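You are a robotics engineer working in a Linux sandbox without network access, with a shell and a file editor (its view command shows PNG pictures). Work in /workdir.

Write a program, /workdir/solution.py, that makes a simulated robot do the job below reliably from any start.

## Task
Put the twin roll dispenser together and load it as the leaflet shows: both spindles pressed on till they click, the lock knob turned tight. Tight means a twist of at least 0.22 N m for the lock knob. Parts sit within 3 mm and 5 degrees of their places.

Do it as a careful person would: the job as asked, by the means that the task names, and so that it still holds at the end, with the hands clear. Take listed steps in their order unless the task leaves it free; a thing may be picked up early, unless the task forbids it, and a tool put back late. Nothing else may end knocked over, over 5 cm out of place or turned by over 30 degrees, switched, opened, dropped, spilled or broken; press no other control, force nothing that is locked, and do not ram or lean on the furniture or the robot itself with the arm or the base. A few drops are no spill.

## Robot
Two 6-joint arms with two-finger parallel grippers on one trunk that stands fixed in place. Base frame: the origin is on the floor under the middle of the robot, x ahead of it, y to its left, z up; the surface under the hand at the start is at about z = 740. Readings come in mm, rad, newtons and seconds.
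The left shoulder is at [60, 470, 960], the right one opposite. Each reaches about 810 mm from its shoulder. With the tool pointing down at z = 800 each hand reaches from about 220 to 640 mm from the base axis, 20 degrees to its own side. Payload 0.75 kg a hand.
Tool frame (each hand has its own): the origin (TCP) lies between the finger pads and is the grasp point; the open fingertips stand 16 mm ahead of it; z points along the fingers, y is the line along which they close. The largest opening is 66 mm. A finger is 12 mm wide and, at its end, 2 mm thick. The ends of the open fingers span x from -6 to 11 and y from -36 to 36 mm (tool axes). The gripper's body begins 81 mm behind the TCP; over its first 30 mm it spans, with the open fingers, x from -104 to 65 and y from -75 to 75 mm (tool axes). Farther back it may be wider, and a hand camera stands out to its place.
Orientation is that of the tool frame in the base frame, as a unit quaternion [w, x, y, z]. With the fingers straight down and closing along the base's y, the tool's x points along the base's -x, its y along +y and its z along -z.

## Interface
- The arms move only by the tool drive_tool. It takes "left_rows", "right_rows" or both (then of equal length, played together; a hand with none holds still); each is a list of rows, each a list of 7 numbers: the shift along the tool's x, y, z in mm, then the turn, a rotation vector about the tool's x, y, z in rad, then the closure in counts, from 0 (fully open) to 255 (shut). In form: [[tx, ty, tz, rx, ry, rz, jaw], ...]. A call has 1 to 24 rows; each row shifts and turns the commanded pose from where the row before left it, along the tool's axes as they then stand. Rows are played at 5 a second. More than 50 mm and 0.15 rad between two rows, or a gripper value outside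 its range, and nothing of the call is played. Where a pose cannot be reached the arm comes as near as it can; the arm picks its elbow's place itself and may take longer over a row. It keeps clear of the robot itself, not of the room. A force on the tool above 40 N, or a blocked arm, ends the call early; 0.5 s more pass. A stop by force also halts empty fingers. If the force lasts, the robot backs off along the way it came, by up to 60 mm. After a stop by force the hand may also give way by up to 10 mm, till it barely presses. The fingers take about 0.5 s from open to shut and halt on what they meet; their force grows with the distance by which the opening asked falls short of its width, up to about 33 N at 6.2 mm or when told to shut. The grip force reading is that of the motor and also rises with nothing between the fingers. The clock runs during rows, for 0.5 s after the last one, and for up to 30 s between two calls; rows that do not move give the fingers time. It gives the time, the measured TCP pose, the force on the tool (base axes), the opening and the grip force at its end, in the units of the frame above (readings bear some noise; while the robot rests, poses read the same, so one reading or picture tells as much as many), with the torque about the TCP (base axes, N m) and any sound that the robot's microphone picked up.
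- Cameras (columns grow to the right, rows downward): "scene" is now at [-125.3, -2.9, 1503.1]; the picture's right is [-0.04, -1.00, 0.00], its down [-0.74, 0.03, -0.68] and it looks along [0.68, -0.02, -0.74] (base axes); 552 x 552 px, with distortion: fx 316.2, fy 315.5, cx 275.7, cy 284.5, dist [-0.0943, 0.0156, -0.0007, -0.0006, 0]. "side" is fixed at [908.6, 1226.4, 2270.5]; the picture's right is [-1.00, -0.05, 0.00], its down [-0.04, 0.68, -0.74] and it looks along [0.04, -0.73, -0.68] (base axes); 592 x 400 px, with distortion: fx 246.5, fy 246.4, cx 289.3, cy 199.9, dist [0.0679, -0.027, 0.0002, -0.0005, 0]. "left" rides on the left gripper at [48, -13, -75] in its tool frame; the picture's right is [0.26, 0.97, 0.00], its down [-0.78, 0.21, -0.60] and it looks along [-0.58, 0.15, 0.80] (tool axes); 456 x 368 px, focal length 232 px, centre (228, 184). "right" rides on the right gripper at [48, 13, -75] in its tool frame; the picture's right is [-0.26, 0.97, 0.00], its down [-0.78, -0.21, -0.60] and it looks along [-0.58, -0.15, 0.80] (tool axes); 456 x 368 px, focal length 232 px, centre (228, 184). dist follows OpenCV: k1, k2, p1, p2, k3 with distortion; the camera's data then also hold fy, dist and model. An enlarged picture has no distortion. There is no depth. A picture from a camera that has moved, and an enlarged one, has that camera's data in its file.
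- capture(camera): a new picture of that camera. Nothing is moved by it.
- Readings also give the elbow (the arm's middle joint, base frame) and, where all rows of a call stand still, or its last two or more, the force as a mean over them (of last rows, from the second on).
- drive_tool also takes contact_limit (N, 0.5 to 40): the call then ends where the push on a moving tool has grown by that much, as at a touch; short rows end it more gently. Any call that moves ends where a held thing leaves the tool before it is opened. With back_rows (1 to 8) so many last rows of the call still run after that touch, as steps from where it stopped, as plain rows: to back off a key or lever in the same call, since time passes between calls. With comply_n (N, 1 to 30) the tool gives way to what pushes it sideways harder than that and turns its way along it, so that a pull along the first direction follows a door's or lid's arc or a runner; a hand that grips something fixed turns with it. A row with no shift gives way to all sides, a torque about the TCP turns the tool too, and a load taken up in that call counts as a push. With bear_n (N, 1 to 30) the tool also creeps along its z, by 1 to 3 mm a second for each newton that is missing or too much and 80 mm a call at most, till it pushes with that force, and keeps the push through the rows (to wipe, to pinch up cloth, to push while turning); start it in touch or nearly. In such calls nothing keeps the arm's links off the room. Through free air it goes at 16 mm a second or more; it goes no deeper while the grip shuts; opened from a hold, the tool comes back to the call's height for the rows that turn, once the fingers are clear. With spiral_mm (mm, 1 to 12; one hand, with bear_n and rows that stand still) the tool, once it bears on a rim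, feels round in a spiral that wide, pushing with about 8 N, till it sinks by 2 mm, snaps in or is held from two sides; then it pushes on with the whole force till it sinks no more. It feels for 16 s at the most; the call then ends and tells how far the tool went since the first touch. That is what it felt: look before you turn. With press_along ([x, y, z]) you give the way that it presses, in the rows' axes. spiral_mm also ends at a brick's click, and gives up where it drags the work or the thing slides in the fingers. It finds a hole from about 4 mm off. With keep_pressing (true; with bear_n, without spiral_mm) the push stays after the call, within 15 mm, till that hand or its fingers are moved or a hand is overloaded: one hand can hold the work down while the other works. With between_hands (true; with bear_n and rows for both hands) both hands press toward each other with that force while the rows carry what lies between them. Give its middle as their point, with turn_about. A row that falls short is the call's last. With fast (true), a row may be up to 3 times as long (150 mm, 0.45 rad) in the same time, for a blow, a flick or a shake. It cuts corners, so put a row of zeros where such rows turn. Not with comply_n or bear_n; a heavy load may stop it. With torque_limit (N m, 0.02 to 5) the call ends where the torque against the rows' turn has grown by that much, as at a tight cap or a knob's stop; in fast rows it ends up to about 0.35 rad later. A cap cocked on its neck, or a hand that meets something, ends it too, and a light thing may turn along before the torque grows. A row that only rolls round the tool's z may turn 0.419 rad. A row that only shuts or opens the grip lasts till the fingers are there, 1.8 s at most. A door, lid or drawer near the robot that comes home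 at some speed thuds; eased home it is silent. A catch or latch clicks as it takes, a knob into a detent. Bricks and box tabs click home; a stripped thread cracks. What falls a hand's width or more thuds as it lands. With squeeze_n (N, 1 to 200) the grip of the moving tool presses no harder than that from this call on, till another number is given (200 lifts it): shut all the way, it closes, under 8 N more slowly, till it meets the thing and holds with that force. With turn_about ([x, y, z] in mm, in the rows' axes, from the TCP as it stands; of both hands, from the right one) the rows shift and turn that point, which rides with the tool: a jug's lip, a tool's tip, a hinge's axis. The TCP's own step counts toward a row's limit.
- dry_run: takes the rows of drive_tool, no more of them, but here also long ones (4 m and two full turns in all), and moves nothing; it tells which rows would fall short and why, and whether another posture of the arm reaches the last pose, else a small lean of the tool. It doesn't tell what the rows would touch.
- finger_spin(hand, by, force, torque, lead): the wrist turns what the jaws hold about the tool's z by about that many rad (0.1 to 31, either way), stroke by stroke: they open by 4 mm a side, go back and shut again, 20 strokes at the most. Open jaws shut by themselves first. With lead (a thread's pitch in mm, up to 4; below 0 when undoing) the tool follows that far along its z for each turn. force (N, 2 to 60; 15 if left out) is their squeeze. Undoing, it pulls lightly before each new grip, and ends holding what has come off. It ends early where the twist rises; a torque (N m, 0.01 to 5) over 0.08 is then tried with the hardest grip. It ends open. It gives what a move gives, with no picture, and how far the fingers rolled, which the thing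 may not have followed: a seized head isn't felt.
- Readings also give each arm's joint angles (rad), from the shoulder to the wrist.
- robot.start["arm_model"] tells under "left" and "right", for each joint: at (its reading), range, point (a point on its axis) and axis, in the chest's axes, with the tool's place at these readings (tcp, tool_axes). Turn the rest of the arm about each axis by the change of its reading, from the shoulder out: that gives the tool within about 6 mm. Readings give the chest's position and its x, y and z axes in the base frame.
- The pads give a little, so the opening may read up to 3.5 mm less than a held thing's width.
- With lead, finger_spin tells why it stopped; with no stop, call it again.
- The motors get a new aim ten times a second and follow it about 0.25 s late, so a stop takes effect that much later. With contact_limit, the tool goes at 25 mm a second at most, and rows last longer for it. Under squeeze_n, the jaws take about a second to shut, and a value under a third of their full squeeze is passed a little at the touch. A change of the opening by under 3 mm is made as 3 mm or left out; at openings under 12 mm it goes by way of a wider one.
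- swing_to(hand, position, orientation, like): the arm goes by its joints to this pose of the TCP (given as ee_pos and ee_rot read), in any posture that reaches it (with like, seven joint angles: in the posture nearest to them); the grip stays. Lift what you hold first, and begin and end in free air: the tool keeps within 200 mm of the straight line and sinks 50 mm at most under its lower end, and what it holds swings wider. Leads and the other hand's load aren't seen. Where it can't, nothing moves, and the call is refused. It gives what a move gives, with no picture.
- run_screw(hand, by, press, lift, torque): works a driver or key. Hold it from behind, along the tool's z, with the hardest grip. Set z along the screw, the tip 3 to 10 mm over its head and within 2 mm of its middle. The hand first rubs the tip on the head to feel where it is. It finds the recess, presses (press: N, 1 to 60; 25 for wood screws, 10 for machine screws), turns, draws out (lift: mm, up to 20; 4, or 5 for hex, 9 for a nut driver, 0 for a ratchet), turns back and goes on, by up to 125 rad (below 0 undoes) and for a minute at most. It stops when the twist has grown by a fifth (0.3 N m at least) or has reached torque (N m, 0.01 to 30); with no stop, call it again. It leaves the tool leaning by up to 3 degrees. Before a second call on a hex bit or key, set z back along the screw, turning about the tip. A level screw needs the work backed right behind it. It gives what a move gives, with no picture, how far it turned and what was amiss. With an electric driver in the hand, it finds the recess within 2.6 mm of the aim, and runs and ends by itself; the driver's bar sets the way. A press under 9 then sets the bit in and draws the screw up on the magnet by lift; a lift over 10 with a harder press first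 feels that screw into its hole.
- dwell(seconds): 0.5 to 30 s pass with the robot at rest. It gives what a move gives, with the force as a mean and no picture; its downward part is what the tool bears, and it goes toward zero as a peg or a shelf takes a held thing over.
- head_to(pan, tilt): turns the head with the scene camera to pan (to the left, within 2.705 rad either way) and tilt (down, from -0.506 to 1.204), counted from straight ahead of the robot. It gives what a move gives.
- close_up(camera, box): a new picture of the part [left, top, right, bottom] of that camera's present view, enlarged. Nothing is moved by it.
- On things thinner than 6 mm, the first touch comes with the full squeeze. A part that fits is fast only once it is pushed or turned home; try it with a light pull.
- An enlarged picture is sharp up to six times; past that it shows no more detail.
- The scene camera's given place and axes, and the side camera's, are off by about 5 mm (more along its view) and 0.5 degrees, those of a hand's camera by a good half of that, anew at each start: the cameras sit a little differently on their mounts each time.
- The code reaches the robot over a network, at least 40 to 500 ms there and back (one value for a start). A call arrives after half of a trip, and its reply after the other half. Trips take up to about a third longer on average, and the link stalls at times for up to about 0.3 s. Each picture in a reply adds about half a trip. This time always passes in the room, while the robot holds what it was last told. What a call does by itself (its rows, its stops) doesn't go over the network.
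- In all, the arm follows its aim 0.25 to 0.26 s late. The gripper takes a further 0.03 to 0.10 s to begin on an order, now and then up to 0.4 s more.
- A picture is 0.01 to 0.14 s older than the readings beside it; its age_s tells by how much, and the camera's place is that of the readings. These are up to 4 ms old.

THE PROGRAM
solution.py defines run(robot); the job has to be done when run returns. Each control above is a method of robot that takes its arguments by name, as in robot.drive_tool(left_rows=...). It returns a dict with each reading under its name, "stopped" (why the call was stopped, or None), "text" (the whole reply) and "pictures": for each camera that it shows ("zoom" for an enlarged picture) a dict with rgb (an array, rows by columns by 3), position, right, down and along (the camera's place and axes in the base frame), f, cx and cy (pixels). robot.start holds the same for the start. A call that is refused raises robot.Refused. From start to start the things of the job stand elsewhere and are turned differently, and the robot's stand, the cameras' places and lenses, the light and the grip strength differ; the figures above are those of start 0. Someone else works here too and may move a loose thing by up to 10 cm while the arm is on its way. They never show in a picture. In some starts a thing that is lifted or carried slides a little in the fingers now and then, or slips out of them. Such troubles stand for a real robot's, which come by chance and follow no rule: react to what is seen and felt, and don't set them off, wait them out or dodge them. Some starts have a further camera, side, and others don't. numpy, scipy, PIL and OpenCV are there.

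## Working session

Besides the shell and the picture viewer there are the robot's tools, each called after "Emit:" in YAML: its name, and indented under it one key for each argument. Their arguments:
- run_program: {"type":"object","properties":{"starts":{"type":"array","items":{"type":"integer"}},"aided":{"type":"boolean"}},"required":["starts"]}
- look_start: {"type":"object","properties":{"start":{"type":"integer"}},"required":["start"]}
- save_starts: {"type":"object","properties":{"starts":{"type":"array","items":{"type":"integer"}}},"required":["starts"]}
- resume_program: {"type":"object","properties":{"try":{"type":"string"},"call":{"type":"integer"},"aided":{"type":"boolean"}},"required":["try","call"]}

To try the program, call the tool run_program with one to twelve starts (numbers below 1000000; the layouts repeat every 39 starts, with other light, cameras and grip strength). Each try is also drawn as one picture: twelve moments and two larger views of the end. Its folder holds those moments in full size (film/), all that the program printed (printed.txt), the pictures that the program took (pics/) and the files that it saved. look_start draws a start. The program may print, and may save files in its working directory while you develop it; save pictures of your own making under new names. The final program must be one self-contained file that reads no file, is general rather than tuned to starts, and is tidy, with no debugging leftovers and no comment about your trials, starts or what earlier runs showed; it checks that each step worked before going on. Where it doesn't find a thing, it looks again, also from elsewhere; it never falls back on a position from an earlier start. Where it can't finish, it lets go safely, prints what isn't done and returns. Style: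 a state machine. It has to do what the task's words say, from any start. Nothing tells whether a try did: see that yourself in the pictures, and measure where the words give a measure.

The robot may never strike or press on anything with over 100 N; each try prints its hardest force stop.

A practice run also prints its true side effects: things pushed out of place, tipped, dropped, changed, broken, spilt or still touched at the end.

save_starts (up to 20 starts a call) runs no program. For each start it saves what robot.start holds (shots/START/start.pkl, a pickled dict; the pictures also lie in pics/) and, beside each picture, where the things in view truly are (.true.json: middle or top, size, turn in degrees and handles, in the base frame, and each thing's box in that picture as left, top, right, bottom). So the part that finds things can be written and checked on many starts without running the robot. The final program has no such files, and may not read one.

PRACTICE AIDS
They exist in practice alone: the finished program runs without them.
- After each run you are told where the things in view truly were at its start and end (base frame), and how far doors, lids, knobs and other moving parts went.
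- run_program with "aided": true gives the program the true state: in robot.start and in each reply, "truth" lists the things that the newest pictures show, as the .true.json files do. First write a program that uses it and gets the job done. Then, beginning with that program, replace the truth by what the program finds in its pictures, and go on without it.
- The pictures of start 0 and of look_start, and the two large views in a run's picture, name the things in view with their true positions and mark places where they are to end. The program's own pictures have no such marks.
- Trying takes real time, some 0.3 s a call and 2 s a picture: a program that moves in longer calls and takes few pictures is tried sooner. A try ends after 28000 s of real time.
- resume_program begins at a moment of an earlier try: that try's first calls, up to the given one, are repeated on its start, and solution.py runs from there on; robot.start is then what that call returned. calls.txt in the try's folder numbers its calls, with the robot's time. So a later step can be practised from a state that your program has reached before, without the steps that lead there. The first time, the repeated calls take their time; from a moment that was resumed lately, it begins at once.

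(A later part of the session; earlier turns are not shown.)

View /workdir/tmp/a.png

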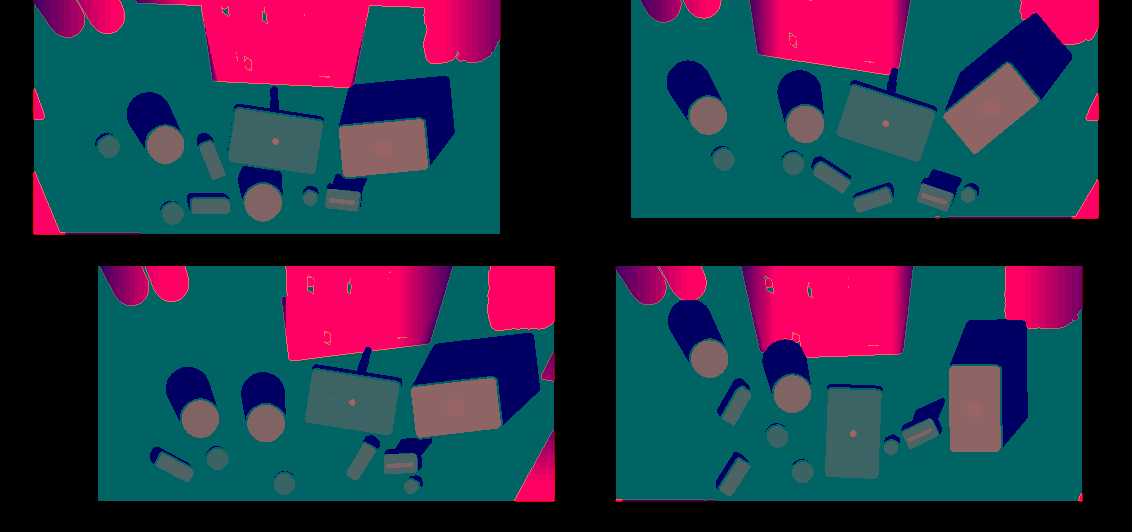

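```bash
cd /workdir; ls; wc -l src/*.py *.py; cat src/10_base.py src/20_view.py src/25_calib.py
```

```text
an1.py
an10.py
an11.py
an12.py
an13.py
an14.py
an15.py
an16.py
an17.py
an18.py
an2.py
an3.py
an4.py
an5.py
an6.py
an7.py
an8.py
an9.py
build.py
dev.py
e.py
e2.py
exp_base.py
lay.py
pics
runs
shots
solution.py
src
start0
tmp
tools.py
viz.py
   157 src/10_base.py
   145 src/20_view.py
    66 src/25_calib.py
   195 src/30_hand.py
   179 src/40_shapes.py
   243 src/45_vision.py
   137 src/50_bench.py
    60 an1.py
    17 an10.py
    20 an11.py
    24 an12.py
    25 an13.py
     5 an14.py
    18 an15.py
    62 an16.py
    13 an17.py
    16 an18.py
    44 an2.py
    32 an3.py
    50 an4.py
     8 an5.py
    26 an6.py
    26 an7.py
     9 an8.py
    10 an9.py
     5 build.py
    12 dev.py
    29 e.py
    20 e2.py
    74 exp_base.py
    18 lay.py
   599 solution.py
    33 tools.py
    24 viz.py
  2401 total
"""Put the twin roll dispenser together and load it as its leaflet shows.

The program is a state machine (see Job). It calibrates the cameras and the
arms on the grain of the bench, finds the parts, carries the back plate to a
spot within good reach and then fits the spindles, brake rings, rolls, shutter,
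cover and lock knob. Every step is checked before the next one begins.

Lengths are in mm and angles in rad. A pose is a 4 x 4 matrix in the base frame.
"""
import itertools
from dataclasses import dataclass, field

import cv2
import numpy as np
from scipy.ndimage import gaussian_filter1d
from scipy.optimize import least_squares
from scipy.spatial import ConvexHull
from scipy.spatial.transform import Rotation

TABLE = 740.0
DEG = np.pi / 180
X, Y, Z = 0, 1, 2


# ----------------------------------------------------------------- geometry

def turn(axis, angle):
    """Pose(s) turned about a coordinate axis."""
    angle = np.asarray(angle, float)
    pose = np.zeros(angle.shape + (4, 4))
    i, j = (axis + 1) % 3, (axis + 2) % 3
    pose[..., axis, axis] = pose[..., 3, 3] = 1
    pose[..., i, i] = pose[..., j, j] = np.cos(angle)
    pose[..., j, i] = np.sin(angle)
    pose[..., i, j] = -np.sin(angle)
    return pose


def shift(x=0.0, y=0.0, z=0.0):
    """Pose(s) shifted without a turn."""
    offset = np.stack(np.broadcast_arrays(x, y, z), -1)
    pose = np.broadcast_to(np.eye(4), offset.shape[:-1] + (4, 4)).copy()
    pose[..., :3, 3] = offset
    return pose


def make_pose(rotation, position):
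    pose = np.eye(4)
    pose[:3, :3], pose[:3, 3] = rotation, position
    return pose


def nudge(step):
    """Pose from a shift and a rotation vector."""
    return make_pose(cv2.Rodrigues(np.asarray(step[3:], float))[0], step[:3])


def as_step(pose):
    """Shift and rotation vector of a pose."""
    return np.r_[pose[:3, 3], Rotation.from_matrix(pose[:3, :3]).as_rotvec()]


def inverse(pose):
    return np.linalg.inv(pose)


def carry(pose, points):
    """Points (n, 3) taken along by pose(s)."""
    return points @ np.swapaxes(pose[..., :3, :3], -1, -2) + pose[..., None, :3, 3]


def length(vectors):
    return np.linalg.norm(vectors, axis=-1)


def unit(vectors):
    return vectors / np.maximum(length(vectors), 1e-9)[..., None]


def heading(pose):
    return np.arctan2(pose[..., 1, 0], pose[..., 0, 0])


def lean(pose):
    """Angle between a pose's z axis and the vertical."""
    return np.arccos(np.clip(pose[..., 2, 2], -1, 1))


def wrap(angle):
    return (angle + np.pi) % (2 * np.pi) - np.pi


def pointing(yaw, pitch=0.0, roll=0.0):
    """Tool attitude: fingers down, leaning by pitch toward yaw, rolled about themselves."""
    return turn(Z, yaw) @ turn(Y, np.pi - np.asarray(pitch)) @ turn(Z, roll)


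# --------------------------------------------------------------- kinematics

SIDES = {"left": -1.0, "right": 1.0}
UPPER_ARM = (59.55, 300.0)
FOREARM = 300.0
HAND = 199.7
JOINT_LOW = np.array([-1.5, -1.2, 0.42, -1.45, 0.26, -2.85])
JOINT_HIGH = np.array([1.5, 1.17, 2.75, 1.45, 2.10, 2.85])


def shoulder(side):
    return np.array([60.0, -470.0 * SIDES[side], 960.0])


def link_poses(side, q):
    """Poses of the six links, each at its joint, and of the tool."""
    q, sign = np.asarray(q, float), SIDES[side]
    waist = shift(*shoulder(side)) @ turn(Z, sign * q[..., 0])
    upper = waist @ turn(Y, q[..., 1])
    elbow = upper @ shift(UPPER_ARM[0], 0, UPPER_ARM[1]) @ turn(Y, q[..., 2])
    fore = elbow @ shift(z=FOREARM) @ turn(Z, sign * q[..., 3])
    wrist = fore @ turn(Y, q[..., 4])
    hand = wrist @ turn(Z, sign * q[..., 5])
    return waist, upper, elbow, fore, wrist, hand, hand @ shift(z=HAND)


def tool_pose(side, q):
    return link_poses(side, q)[-1]


def joints_for(side, pose):
    """Elbow-up joint angles for tool pose(s); nan where the arm is too short."""
    sign = SIDES[side]
    wrist = pose[..., :3, 3] - HAND * pose[..., :3, 2] - shoulder(side)
    azimuth = np.arctan2(wrist[..., 1], wrist[..., 0])
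    radius = length(wrist[..., :2])
    upper, crook = np.hypot(*UPPER_ARM), np.arctan2(*UPPER_ARM)
    cosine = (length(wrist) ** 2 - upper ** 2 - FOREARM ** 2) / (2 * upper * FOREARM)
    bend = np.arccos(np.where(abs(cosine) <= 1, cosine, np.nan))
    q1 = (np.arctan2(radius, wrist[..., 2]) - crook
          - np.arctan2(FOREARM * np.sin(bend), upper + FOREARM * np.cos(bend)))
    rest = turn(Y, -(q1 + bend + crook)) @ turn(Z, -azimuth) @ pose
    return np.stack([sign * azimuth, q1, bend + crook,
                     sign * np.arctan2(rest[..., 1, 2], rest[..., 0, 2]),
                     np.arccos(np.clip(rest[..., 2, 2], -1, 1)),
                     sign * np.arctan2(rest[..., 2, 1], -rest[..., 2, 0])], -1)


def within_limits(q):
    return ((q >= JOINT_LOW) & (q <= JOINT_HIGH)).all(-1)


def jacobian(side, q):
    """Shift and turn of the tool (base axes) for each joint's turn."""
    *links, tool = link_poses(side, q)
    columns = []
    for link, axis in zip(links, (Z, Y, Y, Z, Y, Z)):
        direction = link[:3, axis] * (SIDES[side] if axis == Z else 1)
        columns.append(np.r_[np.cross(direction, tool[:3, 3] - link[:3, 3]), direction])
    return np.array(columns).T


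# -------------------------------------------------------------------- views

def picture_pose(picture):
    """The camera's pose as the robot gives it: x right, y down, z along the view."""
    u, _, v = np.linalg.svd(np.array([picture["right"], picture["down"], picture["along"]]).T)
    return make_pose(u @ v, picture["position"])


class View:
    """An undistorted picture together with its camera's pose."""

    def __init__(self, camera, picture, pose):
        self.camera, self.pose = camera, pose
        self.rgb = np.ascontiguousarray(picture["rgb"][..., :3])
        self.f = picture["f"]
        self.centre = np.array([picture["cx"], picture["cy"]]) - 0.5
        self.size = np.array(self.rgb.shape[1::-1])
        self.colours = None

    @property
    def eye(self):
        return self.pose[:3, 3]

    def local(self, points):
        return (points - self.eye) @ self.pose[:3, :3]

    def project(self, points):
        local = self.local(points)
        return self.f * local[..., :2] / np.maximum(local[..., 2:], 1e-3) + self.centre

    def shows(self, pixels, border=0):
        return ((pixels >= border) & (pixels <= self.size - 1 - border)).all(-1)

    def rays(self, pixels):
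        flat = (pixels - self.centre) / self.f
        return np.concatenate([flat, np.ones_like(flat[..., :1])], -1) @ self.pose[:3, :3].T


def hit_level(eye, rays, height):
    return eye + rays * (height - eye[2]) / rays[..., 2:]


def looks_wooden(rgb):
    return cv2.inRange(cv2.cvtColor(rgb, cv2.COLOR_RGB2HSV), (9, 45, 35), (28, 185, 255)) > 0


class BenchMap:
    """The bench top seen from above at 1 mm a pixel; rows run along x, columns along y."""

    ORIGIN = np.array([150.0, -850.0])
    SHAPE = (800, 1700)
    PATCH = 18

    def __init__(self, views):
        self.rgb = np.zeros(self.SHAPE + (3,), np.uint8)
        self.seen = np.zeros(self.SHAPE, bool)
        grain, wood = np.zeros(self.SHAPE, np.float32), np.zeros(self.SHAPE, bool)
        for view in views:
            rgb, seen = self.flatten(view)
            new = seen & ~self.seen
            view_grain, view_wood = self.grain_of(rgb, seen)
            self.rgb[new], grain[new], wood[new] = rgb[new], view_grain[new], view_wood[new]
            self.seen |= seen
        self.grain, self.wood = grain, wood
        eye = views[0].eye
        cx, cy = (eye[:2] - self.ORIGIN)[::-1] + 0.5
        self.view = View("scene", {"rgb": self.rgb, "f": eye[2] - TABLE, "cx": cx, "cy": cy},
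                         make_pose([[0, 1, 0], [1, 0, 0], [0, 0, -1]], eye))

    @classmethod
    def flatten(cls, view):
        """A view thrown onto the bench top, and where it reaches."""
        lens = np.array([[view.f, 0, view.centre[0]], [0, view.f, view.centre[1]], [0, 0, 1]])
        corner = np.r_[cls.ORIGIN, TABLE] - view.eye
        warp = lens @ view.pose[:3, :3].T @ np.c_[[0, 1, 0], [1, 0, 0], corner]
        size, flags = cls.SHAPE[::-1], cv2.WARP_INVERSE_MAP
        rgb = cv2.warpPerspective(view.rgb, warp, size, flags=flags | cv2.INTER_LINEAR)
        inner = np.pad(np.ones(view.size[::-1] - 6, np.uint8), 3)
        seen = cv2.warpPerspective(inner, warp, size, flags=flags | cv2.INTER_NEAREST) > 0
        rows, columns = np.ogrid[:cls.SHAPE[0], :cls.SHAPE[1]]
        return rgb, seen & (warp[2, 0] * columns + warp[2, 1] * rows + warp[2, 2] > 0)

    @staticmethod
    def grain_of(rgb, seen):
        """Fine brightness pattern of the bare wood, and where bare wood shows."""
        wood = (looks_wooden(cv2.blur(rgb, (3, 3))) & seen).astype(np.uint8)
        square = np.ones((5, 5), np.uint8)
        wood = cv2.erode(cv2.morphologyEx(wood, cv2.MORPH_CLOSE, square), square)
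        weight = wood.astype(np.float32)
        level = np.log(rgb.sum(2, dtype=np.float32) + 10) * weight
        fine, coarse = (cv2.GaussianBlur(level, (0, 0), s) / (cv2.GaussianBlur(weight, (0, 0), s) + 1e-6)
                        for s in (1.0, 4.0))
        return (fine - coarse) * weight, wood > 0

    def match(self, view, reach):
        """Pixels of a view and the bench points that they show, found by the grain."""
        grain, wood = self.grain_of(*self.flatten(view))
        half, edge = self.PATCH, self.PATCH + reach
        whole = cv2.blur(wood.astype(np.float32), (2 * half + 1,) * 2) > 0.95
        spots = np.argwhere(whole[edge:-edge:12, edge:-edge:12]) * 12 + edge
        ground = np.c_[spots + self.ORIGIN, np.full(len(spots), TABLE)]
        spots = spots[length(ground - view.eye) < 2.0 * (view.eye[2] - TABLE)]
        shown, found = [], []
        for row, column in spots[::len(spots) // 160 + 1]:
            score = cv2.matchTemplate(
                self.grain[row - edge:row + edge + 1, column - edge:column + edge + 1],
                grain[row - half:row + half + 1, column - half:column + half + 1], cv2.TM_CCOEFF_NORMED)
            i, j = np.unravel_index(score.argmax(), score.shape)
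            if score[i, j] > 0.6 and 0 < min(i, j) and max(i, j) < 2 * reach:
                offset = [i + peak_offset(*score[i - 1:i + 2, j]), j + peak_offset(*score[i, j - 1:j + 2])]
                shown.append([row, column])
                found.append(np.add([row, column], offset) - reach)
        if len(shown) < 40:
            return None
        shown, found = np.array(shown, float), np.array(found)
        _, agree = cv2.findHomography(shown, found, cv2.RANSAC, 1.0 + reach / 20)
        if agree is None or agree.sum() < 40:
            return None
        shown, found = (np.c_[p + self.ORIGIN, np.full(len(p), TABLE)][agree.ravel() > 0]
                        for p in (shown, found))
        return view.project(shown), found

    def locate(self, view):
        """Correct a view's pose by the grain; gives the matches, or None."""
        matches = None
        for reach in (48, 6, 3):
            matches = self.match(view, reach)
            if matches is None:
                return None
            start = view.pose

            def misses(step):
                view.pose = start @ nudge(step)
                return (view.project(matches[1]) - matches[0]).ravel()

            misses(least_squares(misses, np.zeros(6), loss="soft_l1", f_scale=0.3,
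                                 x_scale=[1, 1, 1, 0.005, 0.005, 0.005]).x)
        return matches


def peak_offset(before, top, after):
    """Where a parabola through three samples peaks, from the middle one."""
    return 0.5 * (before - after) / np.minimum(before - 2 * top + after, -1e-9)


# -------------------------------------------------------------- calibration

class Calibration:
    """How far the cameras and the arms truly are from where they are read.

    The scene camera has a pose error. Each arm has a mount error, an offset in
    each joint and a pose error of its camera. All of them are fitted to the
    bench grain as the hand cameras see it from several postures.
    """

    SCENE_SPREAD = np.array([4, 4, 6, 0.008, 0.008, 0.008])
    ARM_SPREAD = np.array([4, 4, 4, 0.008, 0.008, 1e-4,
                           0.02, 0.015, 0.015, 0.04, 0.04, 0.04,
                           2.5, 2.5, 2.5, 0.004, 0.004, 0.004])

    def __init__(self):
        self.sightings = []
        self.adopt(np.zeros(42))

    def adopt(self, values):
        self.values = values
        self.scene = nudge(values[:6] * self.SCENE_SPREAD)
        self.mount, self.offsets, self.camera = {}, {}, {}
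        for side, part in zip(SIDES, values[6:].reshape(2, -1) * self.ARM_SPREAD):
            place = shift(*shoulder(side))
            self.mount[side] = place @ nudge(part[:6]) @ inverse(place)
            self.offsets[side] = part[6:12]
            self.camera[side] = nudge(part[12:])

    def tool(self, side, q):
        """True tool pose(s) at read joint angles."""
        return self.mount[side] @ tool_pose(side, q + self.offsets[side])

    def joints(self, side, pose):
        """Joint readings at which the tool truly has this pose."""
        return joints_for(side, inverse(self.mount[side]) @ pose) - self.offsets[side]

    def camera_pose(self, camera, given, q=None):
        """True pose of a camera whose pose is given as read."""
        if camera == "scene":
            return given @ self.scene
        return self.tool(camera, q) @ inverse(tool_pose(camera, q)) @ given @ self.camera[camera]

    def add(self, view, given, q, matches, scene_pose):
        """Note the grain matches of a hand view against a map drawn from scene_pose."""
        pixels, points = (m[::len(m) // 50 + 1] for m in matches)
        self.sightings.append((view.camera, q, inverse(tool_pose(view.camera, q)) @ given,
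                               (pixels - view.centre) / view.f, carry(inverse(scene_pose), points)))

    def solve(self, scene_given):
        """Fit all errors to the sightings; gives what is left of them, in pixels."""
        def misses(values):
            self.adopt(values)
            scene = self.camera_pose("scene", scene_given)
            out = [values]
            for side, q, on_tool, flat, rays in self.sightings:
                points = hit_level(scene[:3, 3], rays @ scene[:3, :3].T, TABLE)
                local = carry(inverse(self.tool(side, q) @ on_tool @ self.camera[side]), points)
                out.append(((local[:, :2] / local[:, 2:] - flat) * 500).ravel())
            return np.concatenate(out)

        fit = least_squares(misses, self.values, max_nfev=5)
        fit = least_squares(misses, fit.x, loss="soft_l1", f_scale=2.0, max_nfev=4)
        return np.median(abs(misses(fit.x)[42:])) / 2
```

```bash
cd /workdir; cat src/30_hand.py src/40_shapes.py
```

```text
# -------------------------------------------------------------------- hands

class Trouble(Exception):
    """A move did not go as planned; the job takes stock before it goes on."""


def joint_loads(side, q, load):
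    """Torques (N m) that the arm's weight and a load (kg) put on the joints."""
    links = link_poses(side, q)
    masses = ((1, 0.8, (42, 0, 210)), (2, 0.6, (0, 0, 150)), (4, 0.9, (0, 0, 90)), (5, load, (0, 0, HAND)))
    torques = np.zeros(np.shape(q))
    for joint, axis in ((1, Y), (2, Y), (3, Z), (4, Y)):
        link = links[joint]
        direction = link[..., :3, axis] * (SIDES[side] if axis == Z else 1)
        for carrier, mass, centre in masses:
            if carrier >= joint:
                arm = carry(links[carrier], np.array([centre]))[..., 0, :] - link[..., :3, 3]
                torques[..., joint] -= 0.00981 * mass * np.cross(direction, arm)[..., 2]
    return torques


def between(start, end, steps):
    """Poses along the straight way from one pose to another, without the first."""
    spin = as_step(inverse(start) @ end)[3:]
    return np.array([make_pose(start[:3, :3] @ cv2.Rodrigues(spin * t)[0],
                               start[:3, 3] + t * (end[:3, 3] - start[:3, 3]))
                     for t in np.arange(1, steps + 1) / steps])


class Hand:
    """One arm with its gripper, steered to true poses in spite of its soft joints.

    A joint rests short of its command by a sag that grows with its torque and by
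    a band of friction on the side that it came from. The commands lead by both,
    and what is left over is learnt from move to move.
    """

    SAG = np.array([0, 2.8, 2.6, 3.0, 3.0, 0]) / 1000
    BAND = np.array([1.0, 3.0, 2.0, 1.2, 1.5, 1.5]) / 1000
    BAND_PER_TORQUE = np.array([0, 1.25, 1.2, 0, 0, 0]) / 1000
    OPENING = 66.0

    def __init__(self, rig, side):
        self.rig, self.side = rig, side
        self.read(rig.robot.start)
        self.command = self.read_pose
        self.ways, self.extra_sag, self.extra_band = np.zeros((3, 6))
        self.jaw, self.load = 0, 0.0

    def read(self, reply):
        w, x, y, z = reply[self.side + "_ee_rot"]
        self.read_pose = make_pose(Rotation.from_quat([x, y, z, w]).as_matrix(), reply[self.side + "_ee_pos"])
        self.q = joints_for(self.side, self.read_pose)
        if np.isnan(self.q).any():
            self.q = np.delete(reply[self.side + "_joint angles"], 2)
        self.width = reply[self.side + "_grip_width"]

    @property
    def pose(self):
        return self.rig.calibration.tool(self.side, self.q)

    def joints(self, poses):
        q = self.rig.calibration.joints(self.side, poses)
        if np.isnan(q).any():
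            raise Trouble(f"the {self.side} arm does not reach")
        return q

    def commands(self, path):
        """Commanded poses that take the joints along a path."""
        ways = []
        for step in np.diff(np.vstack([self.q, path]), axis=0):
            self.ways = np.where(abs(step) > 1e-3, np.sign(step), self.ways)
            ways.append(self.ways)
        torques = joint_loads(self.side, path, self.load)
        band = self.BAND + self.BAND_PER_TORQUE * abs(torques) + self.extra_band
        return tool_pose(self.side, path - self.SAG * torques + self.extra_sag + np.array(ways) * band)

    def learn(self, target):
        miss = np.clip(target - self.q, -0.012, 0.012)
        self.extra_sag = np.clip(self.extra_sag + 0.6 * miss, -0.03, 0.03)
        self.extra_band = np.clip(self.extra_band + 0.08 * miss * self.ways, -self.BAND, 2 * self.BAND)

    def drive(self, rows, **options):
        """Play rows of six numbers at the present jaw; gives the last reply."""
        rows = [[*map(float, row), self.jaw] for row in rows]
        for first in range(0, len(rows), 24):
            reply = self.rig.act("drive_tool", **{self.side + "_rows": rows[first:first + 24]}, **options)
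            if reply["stopped"]:
                self.command = self.read_pose
                break
        return reply

    def follow(self, poses, free=True, **options):
        """Take the tool through true poses. In free air a stop is trouble."""
        path = self.joints(poses)
        rows = []
        for command in self.commands(path):
            step = as_step(inverse(self.command) @ command)
            parts = int(max(length(step[:3]) / 48, length(step[3:]) / 0.145)) + 1
            for pose in between(self.command, command, parts):
                rows.append(as_step(inverse(self.command) @ pose))
                self.command = pose
        reply = self.drive(rows + [np.zeros(6)] * 2, **options)
        if free and reply["stopped"]:
            raise Trouble(f"the {self.side} hand was stopped: {reply['stopped']}")
        if free:
            self.learn(path[-1])
        return reply

    def go(self, pose, pace=20.0, **options):
        """Move straight to a true pose, by pace mm a row at most."""
        step = as_step(inverse(self.pose) @ pose)
        steps = int(max(length(step[:3]) / pace, length(step[3:]) / 0.1)) + 2
        return self.follow(between(self.pose, pose, steps), **options)

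    def settle(self, pose, tolerance=0.6, point=(0, 0, 0)):
        """Go to a pose and correct until a point of the tool is within the tolerance."""
        point = np.array([point], float)
        for _ in range(8):
            miss = (carry(pose, point) - carry(self.pose, point))[0]
            if length(as_step(inverse(self.pose) @ pose)[3:]) > 0.008:
                self.go(pose)
            elif length(miss * [1, 1, 0.4]) > tolerance:
                self.go(shift(*miss) @ self.pose)
            else:
                break

    def swing(self, q):
        """Go by the joints to a posture."""
        self.command = self.commands(np.array([q]))[0]
        x, y, z, w = Rotation.from_matrix(self.command[:3, :3]).as_quat()
        reply = self.rig.act("swing_to", hand=self.side, position=self.command[:3, 3].tolist(),
                             orientation=[w, x, y, z], like=np.insert(q, 2, 0).tolist())
        if reply["stopped"]:
            self.command = self.read_pose
            raise Trouble(f"the {self.side} arm was stopped: {reply['stopped']}")

    def open(self, width=OPENING, **options):
        self.jaw = int(round(255 * (1 - width / self.OPENING)))
        return self.drive([np.zeros(6)] * 2, **options)


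class Rig:
    """The robot with its calibration: both hands and the cameras."""

    def __init__(self, robot):
        self.robot, self.calibration = robot, Calibration()
        self.hands = {side: Hand(self, side) for side in SIDES}
        self.lenses = {camera: dict(robot.start["pictures"][camera]) for camera in ("scene", *SIDES)}
        self.mounts = {side: inverse(hand.read_pose) @ picture_pose(self.lenses[side])
                       for side, hand in self.hands.items()}

    def act(self, control, **arguments):
        try:
            reply = getattr(self.robot, control)(**arguments)
        except self.robot.Refused as refusal:
            raise Trouble(f"{control} was refused: {refusal}") from None
        for hand in self.hands.values():
            hand.read(reply)
        return reply

    def camera_pose(self, camera, picture=None):
        """True pose of a camera, now or when it took a picture."""
        if camera == "scene":
            return self.calibration.camera_pose(camera, picture_pose(picture or self.lenses[camera]))
        hand = self.hands[camera]
        given = picture_pose(picture) if picture else hand.read_pose @ self.mounts[camera]
        return self.calibration.camera_pose(camera, given, hand.q)

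    def picture(self, camera, points=None):
        """A hand camera's whole picture, or any camera's enlarged one around some points."""
        if points is None:
            return self.robot.capture(camera=camera)["pictures"][camera]
        lens = self.lenses[camera]
        size = np.array(lens["rgb"].shape[1::-1])
        local = carry(inverse(self.camera_pose(camera)), np.asarray(points, float))
        local = local[local[:, 2] > 0.5 * length(local)]
        if not len(local):
            return None
        matrix = np.array([[lens["f"], 0, lens["cx"]], [0, lens.get("fy", lens["f"]), lens["cy"]], [0, 0, 1]])
        pixels = cv2.projectPoints(local, np.zeros(3), np.zeros(3), matrix,
                                   np.array(lens.get("dist", np.zeros(5))))[0][:, 0]
        low, high = np.clip(pixels.min(0), 0, size), np.clip(pixels.max(0), 0, size)
        if (high - low).min() < 1:
            return None
        extent = size * np.clip(((high - low) / size).max(), 0.17, 1)
        corner = np.clip((low + high - extent) / 2, 0, size - extent)
        box = np.round(np.r_[corner, corner + extent]).astype(int).tolist()
        return self.robot.close_up(camera=camera, box=box)["pictures"]["zoom"]

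    def view(self, camera, points=None):
        picture = self.picture(camera, points)
        return picture and View(camera, picture, self.camera_pose(camera, picture))


# ------------------------------------------------------------------- shapes

class Solid:
    """A convex body, given by its corners."""

    def __init__(self, points):
        hull = ConvexHull(points)
        self.points = hull.points[hull.vertices]
        self.faces = np.unique(hull.equations.round(3), axis=0)
        self.middle = self.points.mean(0)
        self.radius = length(self.points - self.middle).max()

    def entry(self, eye, rays):
        """How far each unit ray from the eye goes before it enters; inf if it misses."""
        entry = np.full(len(rays), np.inf)
        near = length(np.cross(rays, self.middle - eye)) < self.radius
        if near.any():
            rate = rays[near] @ self.faces[:, :3].T + 1e-9
            crossing = -(self.faces @ np.r_[eye, 1]) / rate
            enter = np.where(rate < 0, crossing, 0).max(1)
            entry[near] = np.where(enter < np.where(rate > 0, crossing, np.inf).min(1), enter, np.inf)
        return entry


def circle(radius, z, x=0.0, y=0.0, sides=36):
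    angle = np.arange(sides) * 2 * np.pi / sides
    return np.c_[x + radius * np.cos(angle), y + radius * np.sin(angle), np.full(sides, z)]


def box(xs, ys, zs):
    return Solid(list(itertools.product(xs, ys, zs)))


def lathe(*profile, x=0.0, sides=36):
    """A round body through the (radius, z) points of a profile."""
    return Solid(np.vstack([circle(radius, z, x, sides=sides) for radius, z in profile]))


def rounded(half_x, half_y, *profile, xs=(-1, 1), ys=(-1, 1)):
    """A body over some corners of a rectangle, rounded off by the (radius, z) points of a profile."""
    return Solid(np.vstack([circle(radius, z, i * half_x, j * half_y, 16)
                            for i in xs for j in ys for radius, z in profile]))


def rectangle(xs, ys, z):
    return np.array([[xs[i], ys[j], z] for i, j in ((0, 0), (1, 0), (1, 1), (0, 1))], float)


def along_loop(loop, spacing):
    """Points spaced along a closed polygon, and its direction at each."""
    sides = np.roll(loop, -1, 0) - loop
    ends = np.cumsum(length(sides))
    count = int(ends[-1] / spacing) + 4
    places = (np.arange(count) + 0.5) * ends[-1] / count
    side = np.searchsorted(ends, places)
    direction = unit(sides)[side]
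    return loop[side] + sides[side] - direction * (ends[side] - places)[:, None], direction


UPRIGHT = np.eye(4)


@dataclass(eq=False)
class Shape:
    """A kind of thing, with its origin in the middle of its underside.

    holes are the mouths of dark openings, counterclockwise as seen from outside;
    period is the turn about z after which it looks the same (0 if it is round);
    rests are the ways in which it can stand or lie on the bench.
    """
    name: str
    solids: list
    holes: list = field(default_factory=list)
    period: float = 0.0
    mass: float = 0.03
    rests: tuple = (UPRIGHT,)

    def __post_init__(self):
        self.points = np.vstack([solid.points for solid in self.solids])
        self.low, self.high = self.points.min(0), self.points.max(0)
        self.middle = (self.low + self.high) / 2


PEG_X, FLOOR, POST_TOP = 64.0, 4.0, 143.0
SLOT = np.array([46.0, -61.3, FLOOR])
LYING = shift(-52, 0, 18) @ turn(Y, np.pi / 2)
COVER_WALL = ((7, 0), (7, 113), (5, 115))

PLATE = Shape(
    "back plate",
    [rounded(121, 69, (5.2, 0), (7, 3), (7, 13.7)), box((7, 85), (-67, -56), (13, 17.6)),
     lathe((6, 13), (6, 114), sides=16), lathe((3.8, 114), (3.8, POST_TOP), sides=16),
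     *(lathe((6, 13), (6, 20), x=x, sides=16) for x in (-PEG_X, PEG_X))],
    [rectangle((10, 82), (-63.8, -59.0), 17.6)], period=2 * np.pi, mass=0.27)
SPINDLE = Shape(
    "spindle", [lathe((18.1, 0), (18.1, 95.5), (13, 104))], [circle(7.3, 0)[::-1]], mass=0.08,
    rests=(LYING, UPRIGHT, shift(z=104) @ turn(Y, np.pi)))
RING = Shape("brake ring", [lathe((28, 0), (28, 9.3), (27, 10))], [circle(18.8, 9.3)], mass=0.02)
ROLL = Shape("roll", [lathe((23, 0), (52, 4), (52, 94.5), (23, 98), sides=48)], [circle(22.6, 98)], mass=0.12)
SHUTTER = Shape("shutter", [box((-35.5, 35.5), (-2, 2), (0, 90))], period=np.pi, rests=(shift(z=8),))
BLOCK = Shape("slotted block", [box((-45, 45), (-25, 25), (0, 28))], period=np.pi)
COVER = Shape(
    "cover",
    [rounded(117, 65, (7, 97), *COVER_WALL[1:]), rounded(117, 65, *COVER_WALL, ys=(1,)),
     *(rounded(117, 65, *COVER_WALL, xs=(side,)) for side in (-1, 1)),
     *(box((side * 82, side * 117), (-72, -69), (0, 97)) for side in (-1, 1)), lathe((21, 115), (21, 131))],
    [circle(4.5, 131)], period=2 * np.pi, mass=0.25)
KNOB = Shape(
    "lock knob",
    [Solid([[17.9 * np.cos(a), 17.9 * np.sin(a), z] for z in (8, 21.4)
            for a in np.add.outer(np.arange(6) * 60, (-7, 7)).ravel() * DEG]), lathe((11, 0), (11, 8))],
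    period=np.pi / 3, mass=0.02)

# A finger as it stands when shut, by its x range and thickness at some z; then the gripper's body.
FINGER = Solid([[x, y, z] for z, xs, thickness in ((16, (-2, 10), 2), (-29, (-10, 23), 21), (-81, (-22, 34), 21))
                for x in xs for y in (0, thickness)])
GRIPPER = (box((-25, 35), (-75, 75), (-110, -81)), box((-35, 35), (-32, 32), (-200, -105)),
           box((-112, -62), (-24, 24), (-150, -95)), box((-62, -35), (-24, 24), (-150, -115)))
HAND_CAMERA = box((42, 68), (-26, 26), (-96, -68))
ARM_LINK = box((-35, 35), (-35, 35), (-30, 330))


def gripper_bodies(width):
    """Poses in the tool frame and solids of a gripper that is open by this width."""
    fingers = [(np.diag([1, side, 1, 1]) @ shift(y=width / 2), FINGER) for side in (-1, 1)]
    return fingers + [(UPRIGHT, solid) for solid in GRIPPER]


def skin(bodies, spacing):
    """Points spread over the outsides of some bodies."""
    points = []
    for pose, solid in bodies:
        low, high = solid.points.min(0), solid.points.max(0)
        counts = np.ceil((high - low) / spacing).astype(int) + 1
        grid = np.stack(np.meshgrid(*map(np.linspace, low, high, counts)), -1).reshape(-1, 3)
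        depth = (grid @ solid.faces[:, :3].T + solid.faces[:, 3]).max(1)
        points.append(carry(pose, np.vstack([solid.points, grid[(depth < 0.5) & (depth > -0.7 * spacing)]])))
    return np.vstack(points)


class Thing:
    """A shape at a pose. With a carrier (a hand or the plate) it rides along with that.

    companions are bodies, in the thing's own frame, that always go with it and hide parts of it.
    """

    def __init__(self, shape, pose, companions=()):
        self.shape, self.local, self.carrier, self.companions = shape, pose, None, list(companions)

    @property
    def pose(self):
        return self.local if self.carrier is None else self.carrier.pose @ self.local

    @pose.setter
    def pose(self, pose):
        self.local = pose if self.carrier is None else inverse(self.carrier.pose) @ pose

    def put_on(self, carrier):
        pose, self.carrier = self.pose, carrier
        self.pose = pose

    @property
    def middle(self):
        return carry(self.pose, self.shape.middle[None])[0]

    @property
    def points(self):
        return carry(self.pose, self.shape.points)

    @property
    def bodies(self):
        pose = self.pose
        return [(pose, solid) for solid in self.shape.solids]


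def bodies_of(things):
    return [body for thing in things for body in thing.bodies]
```

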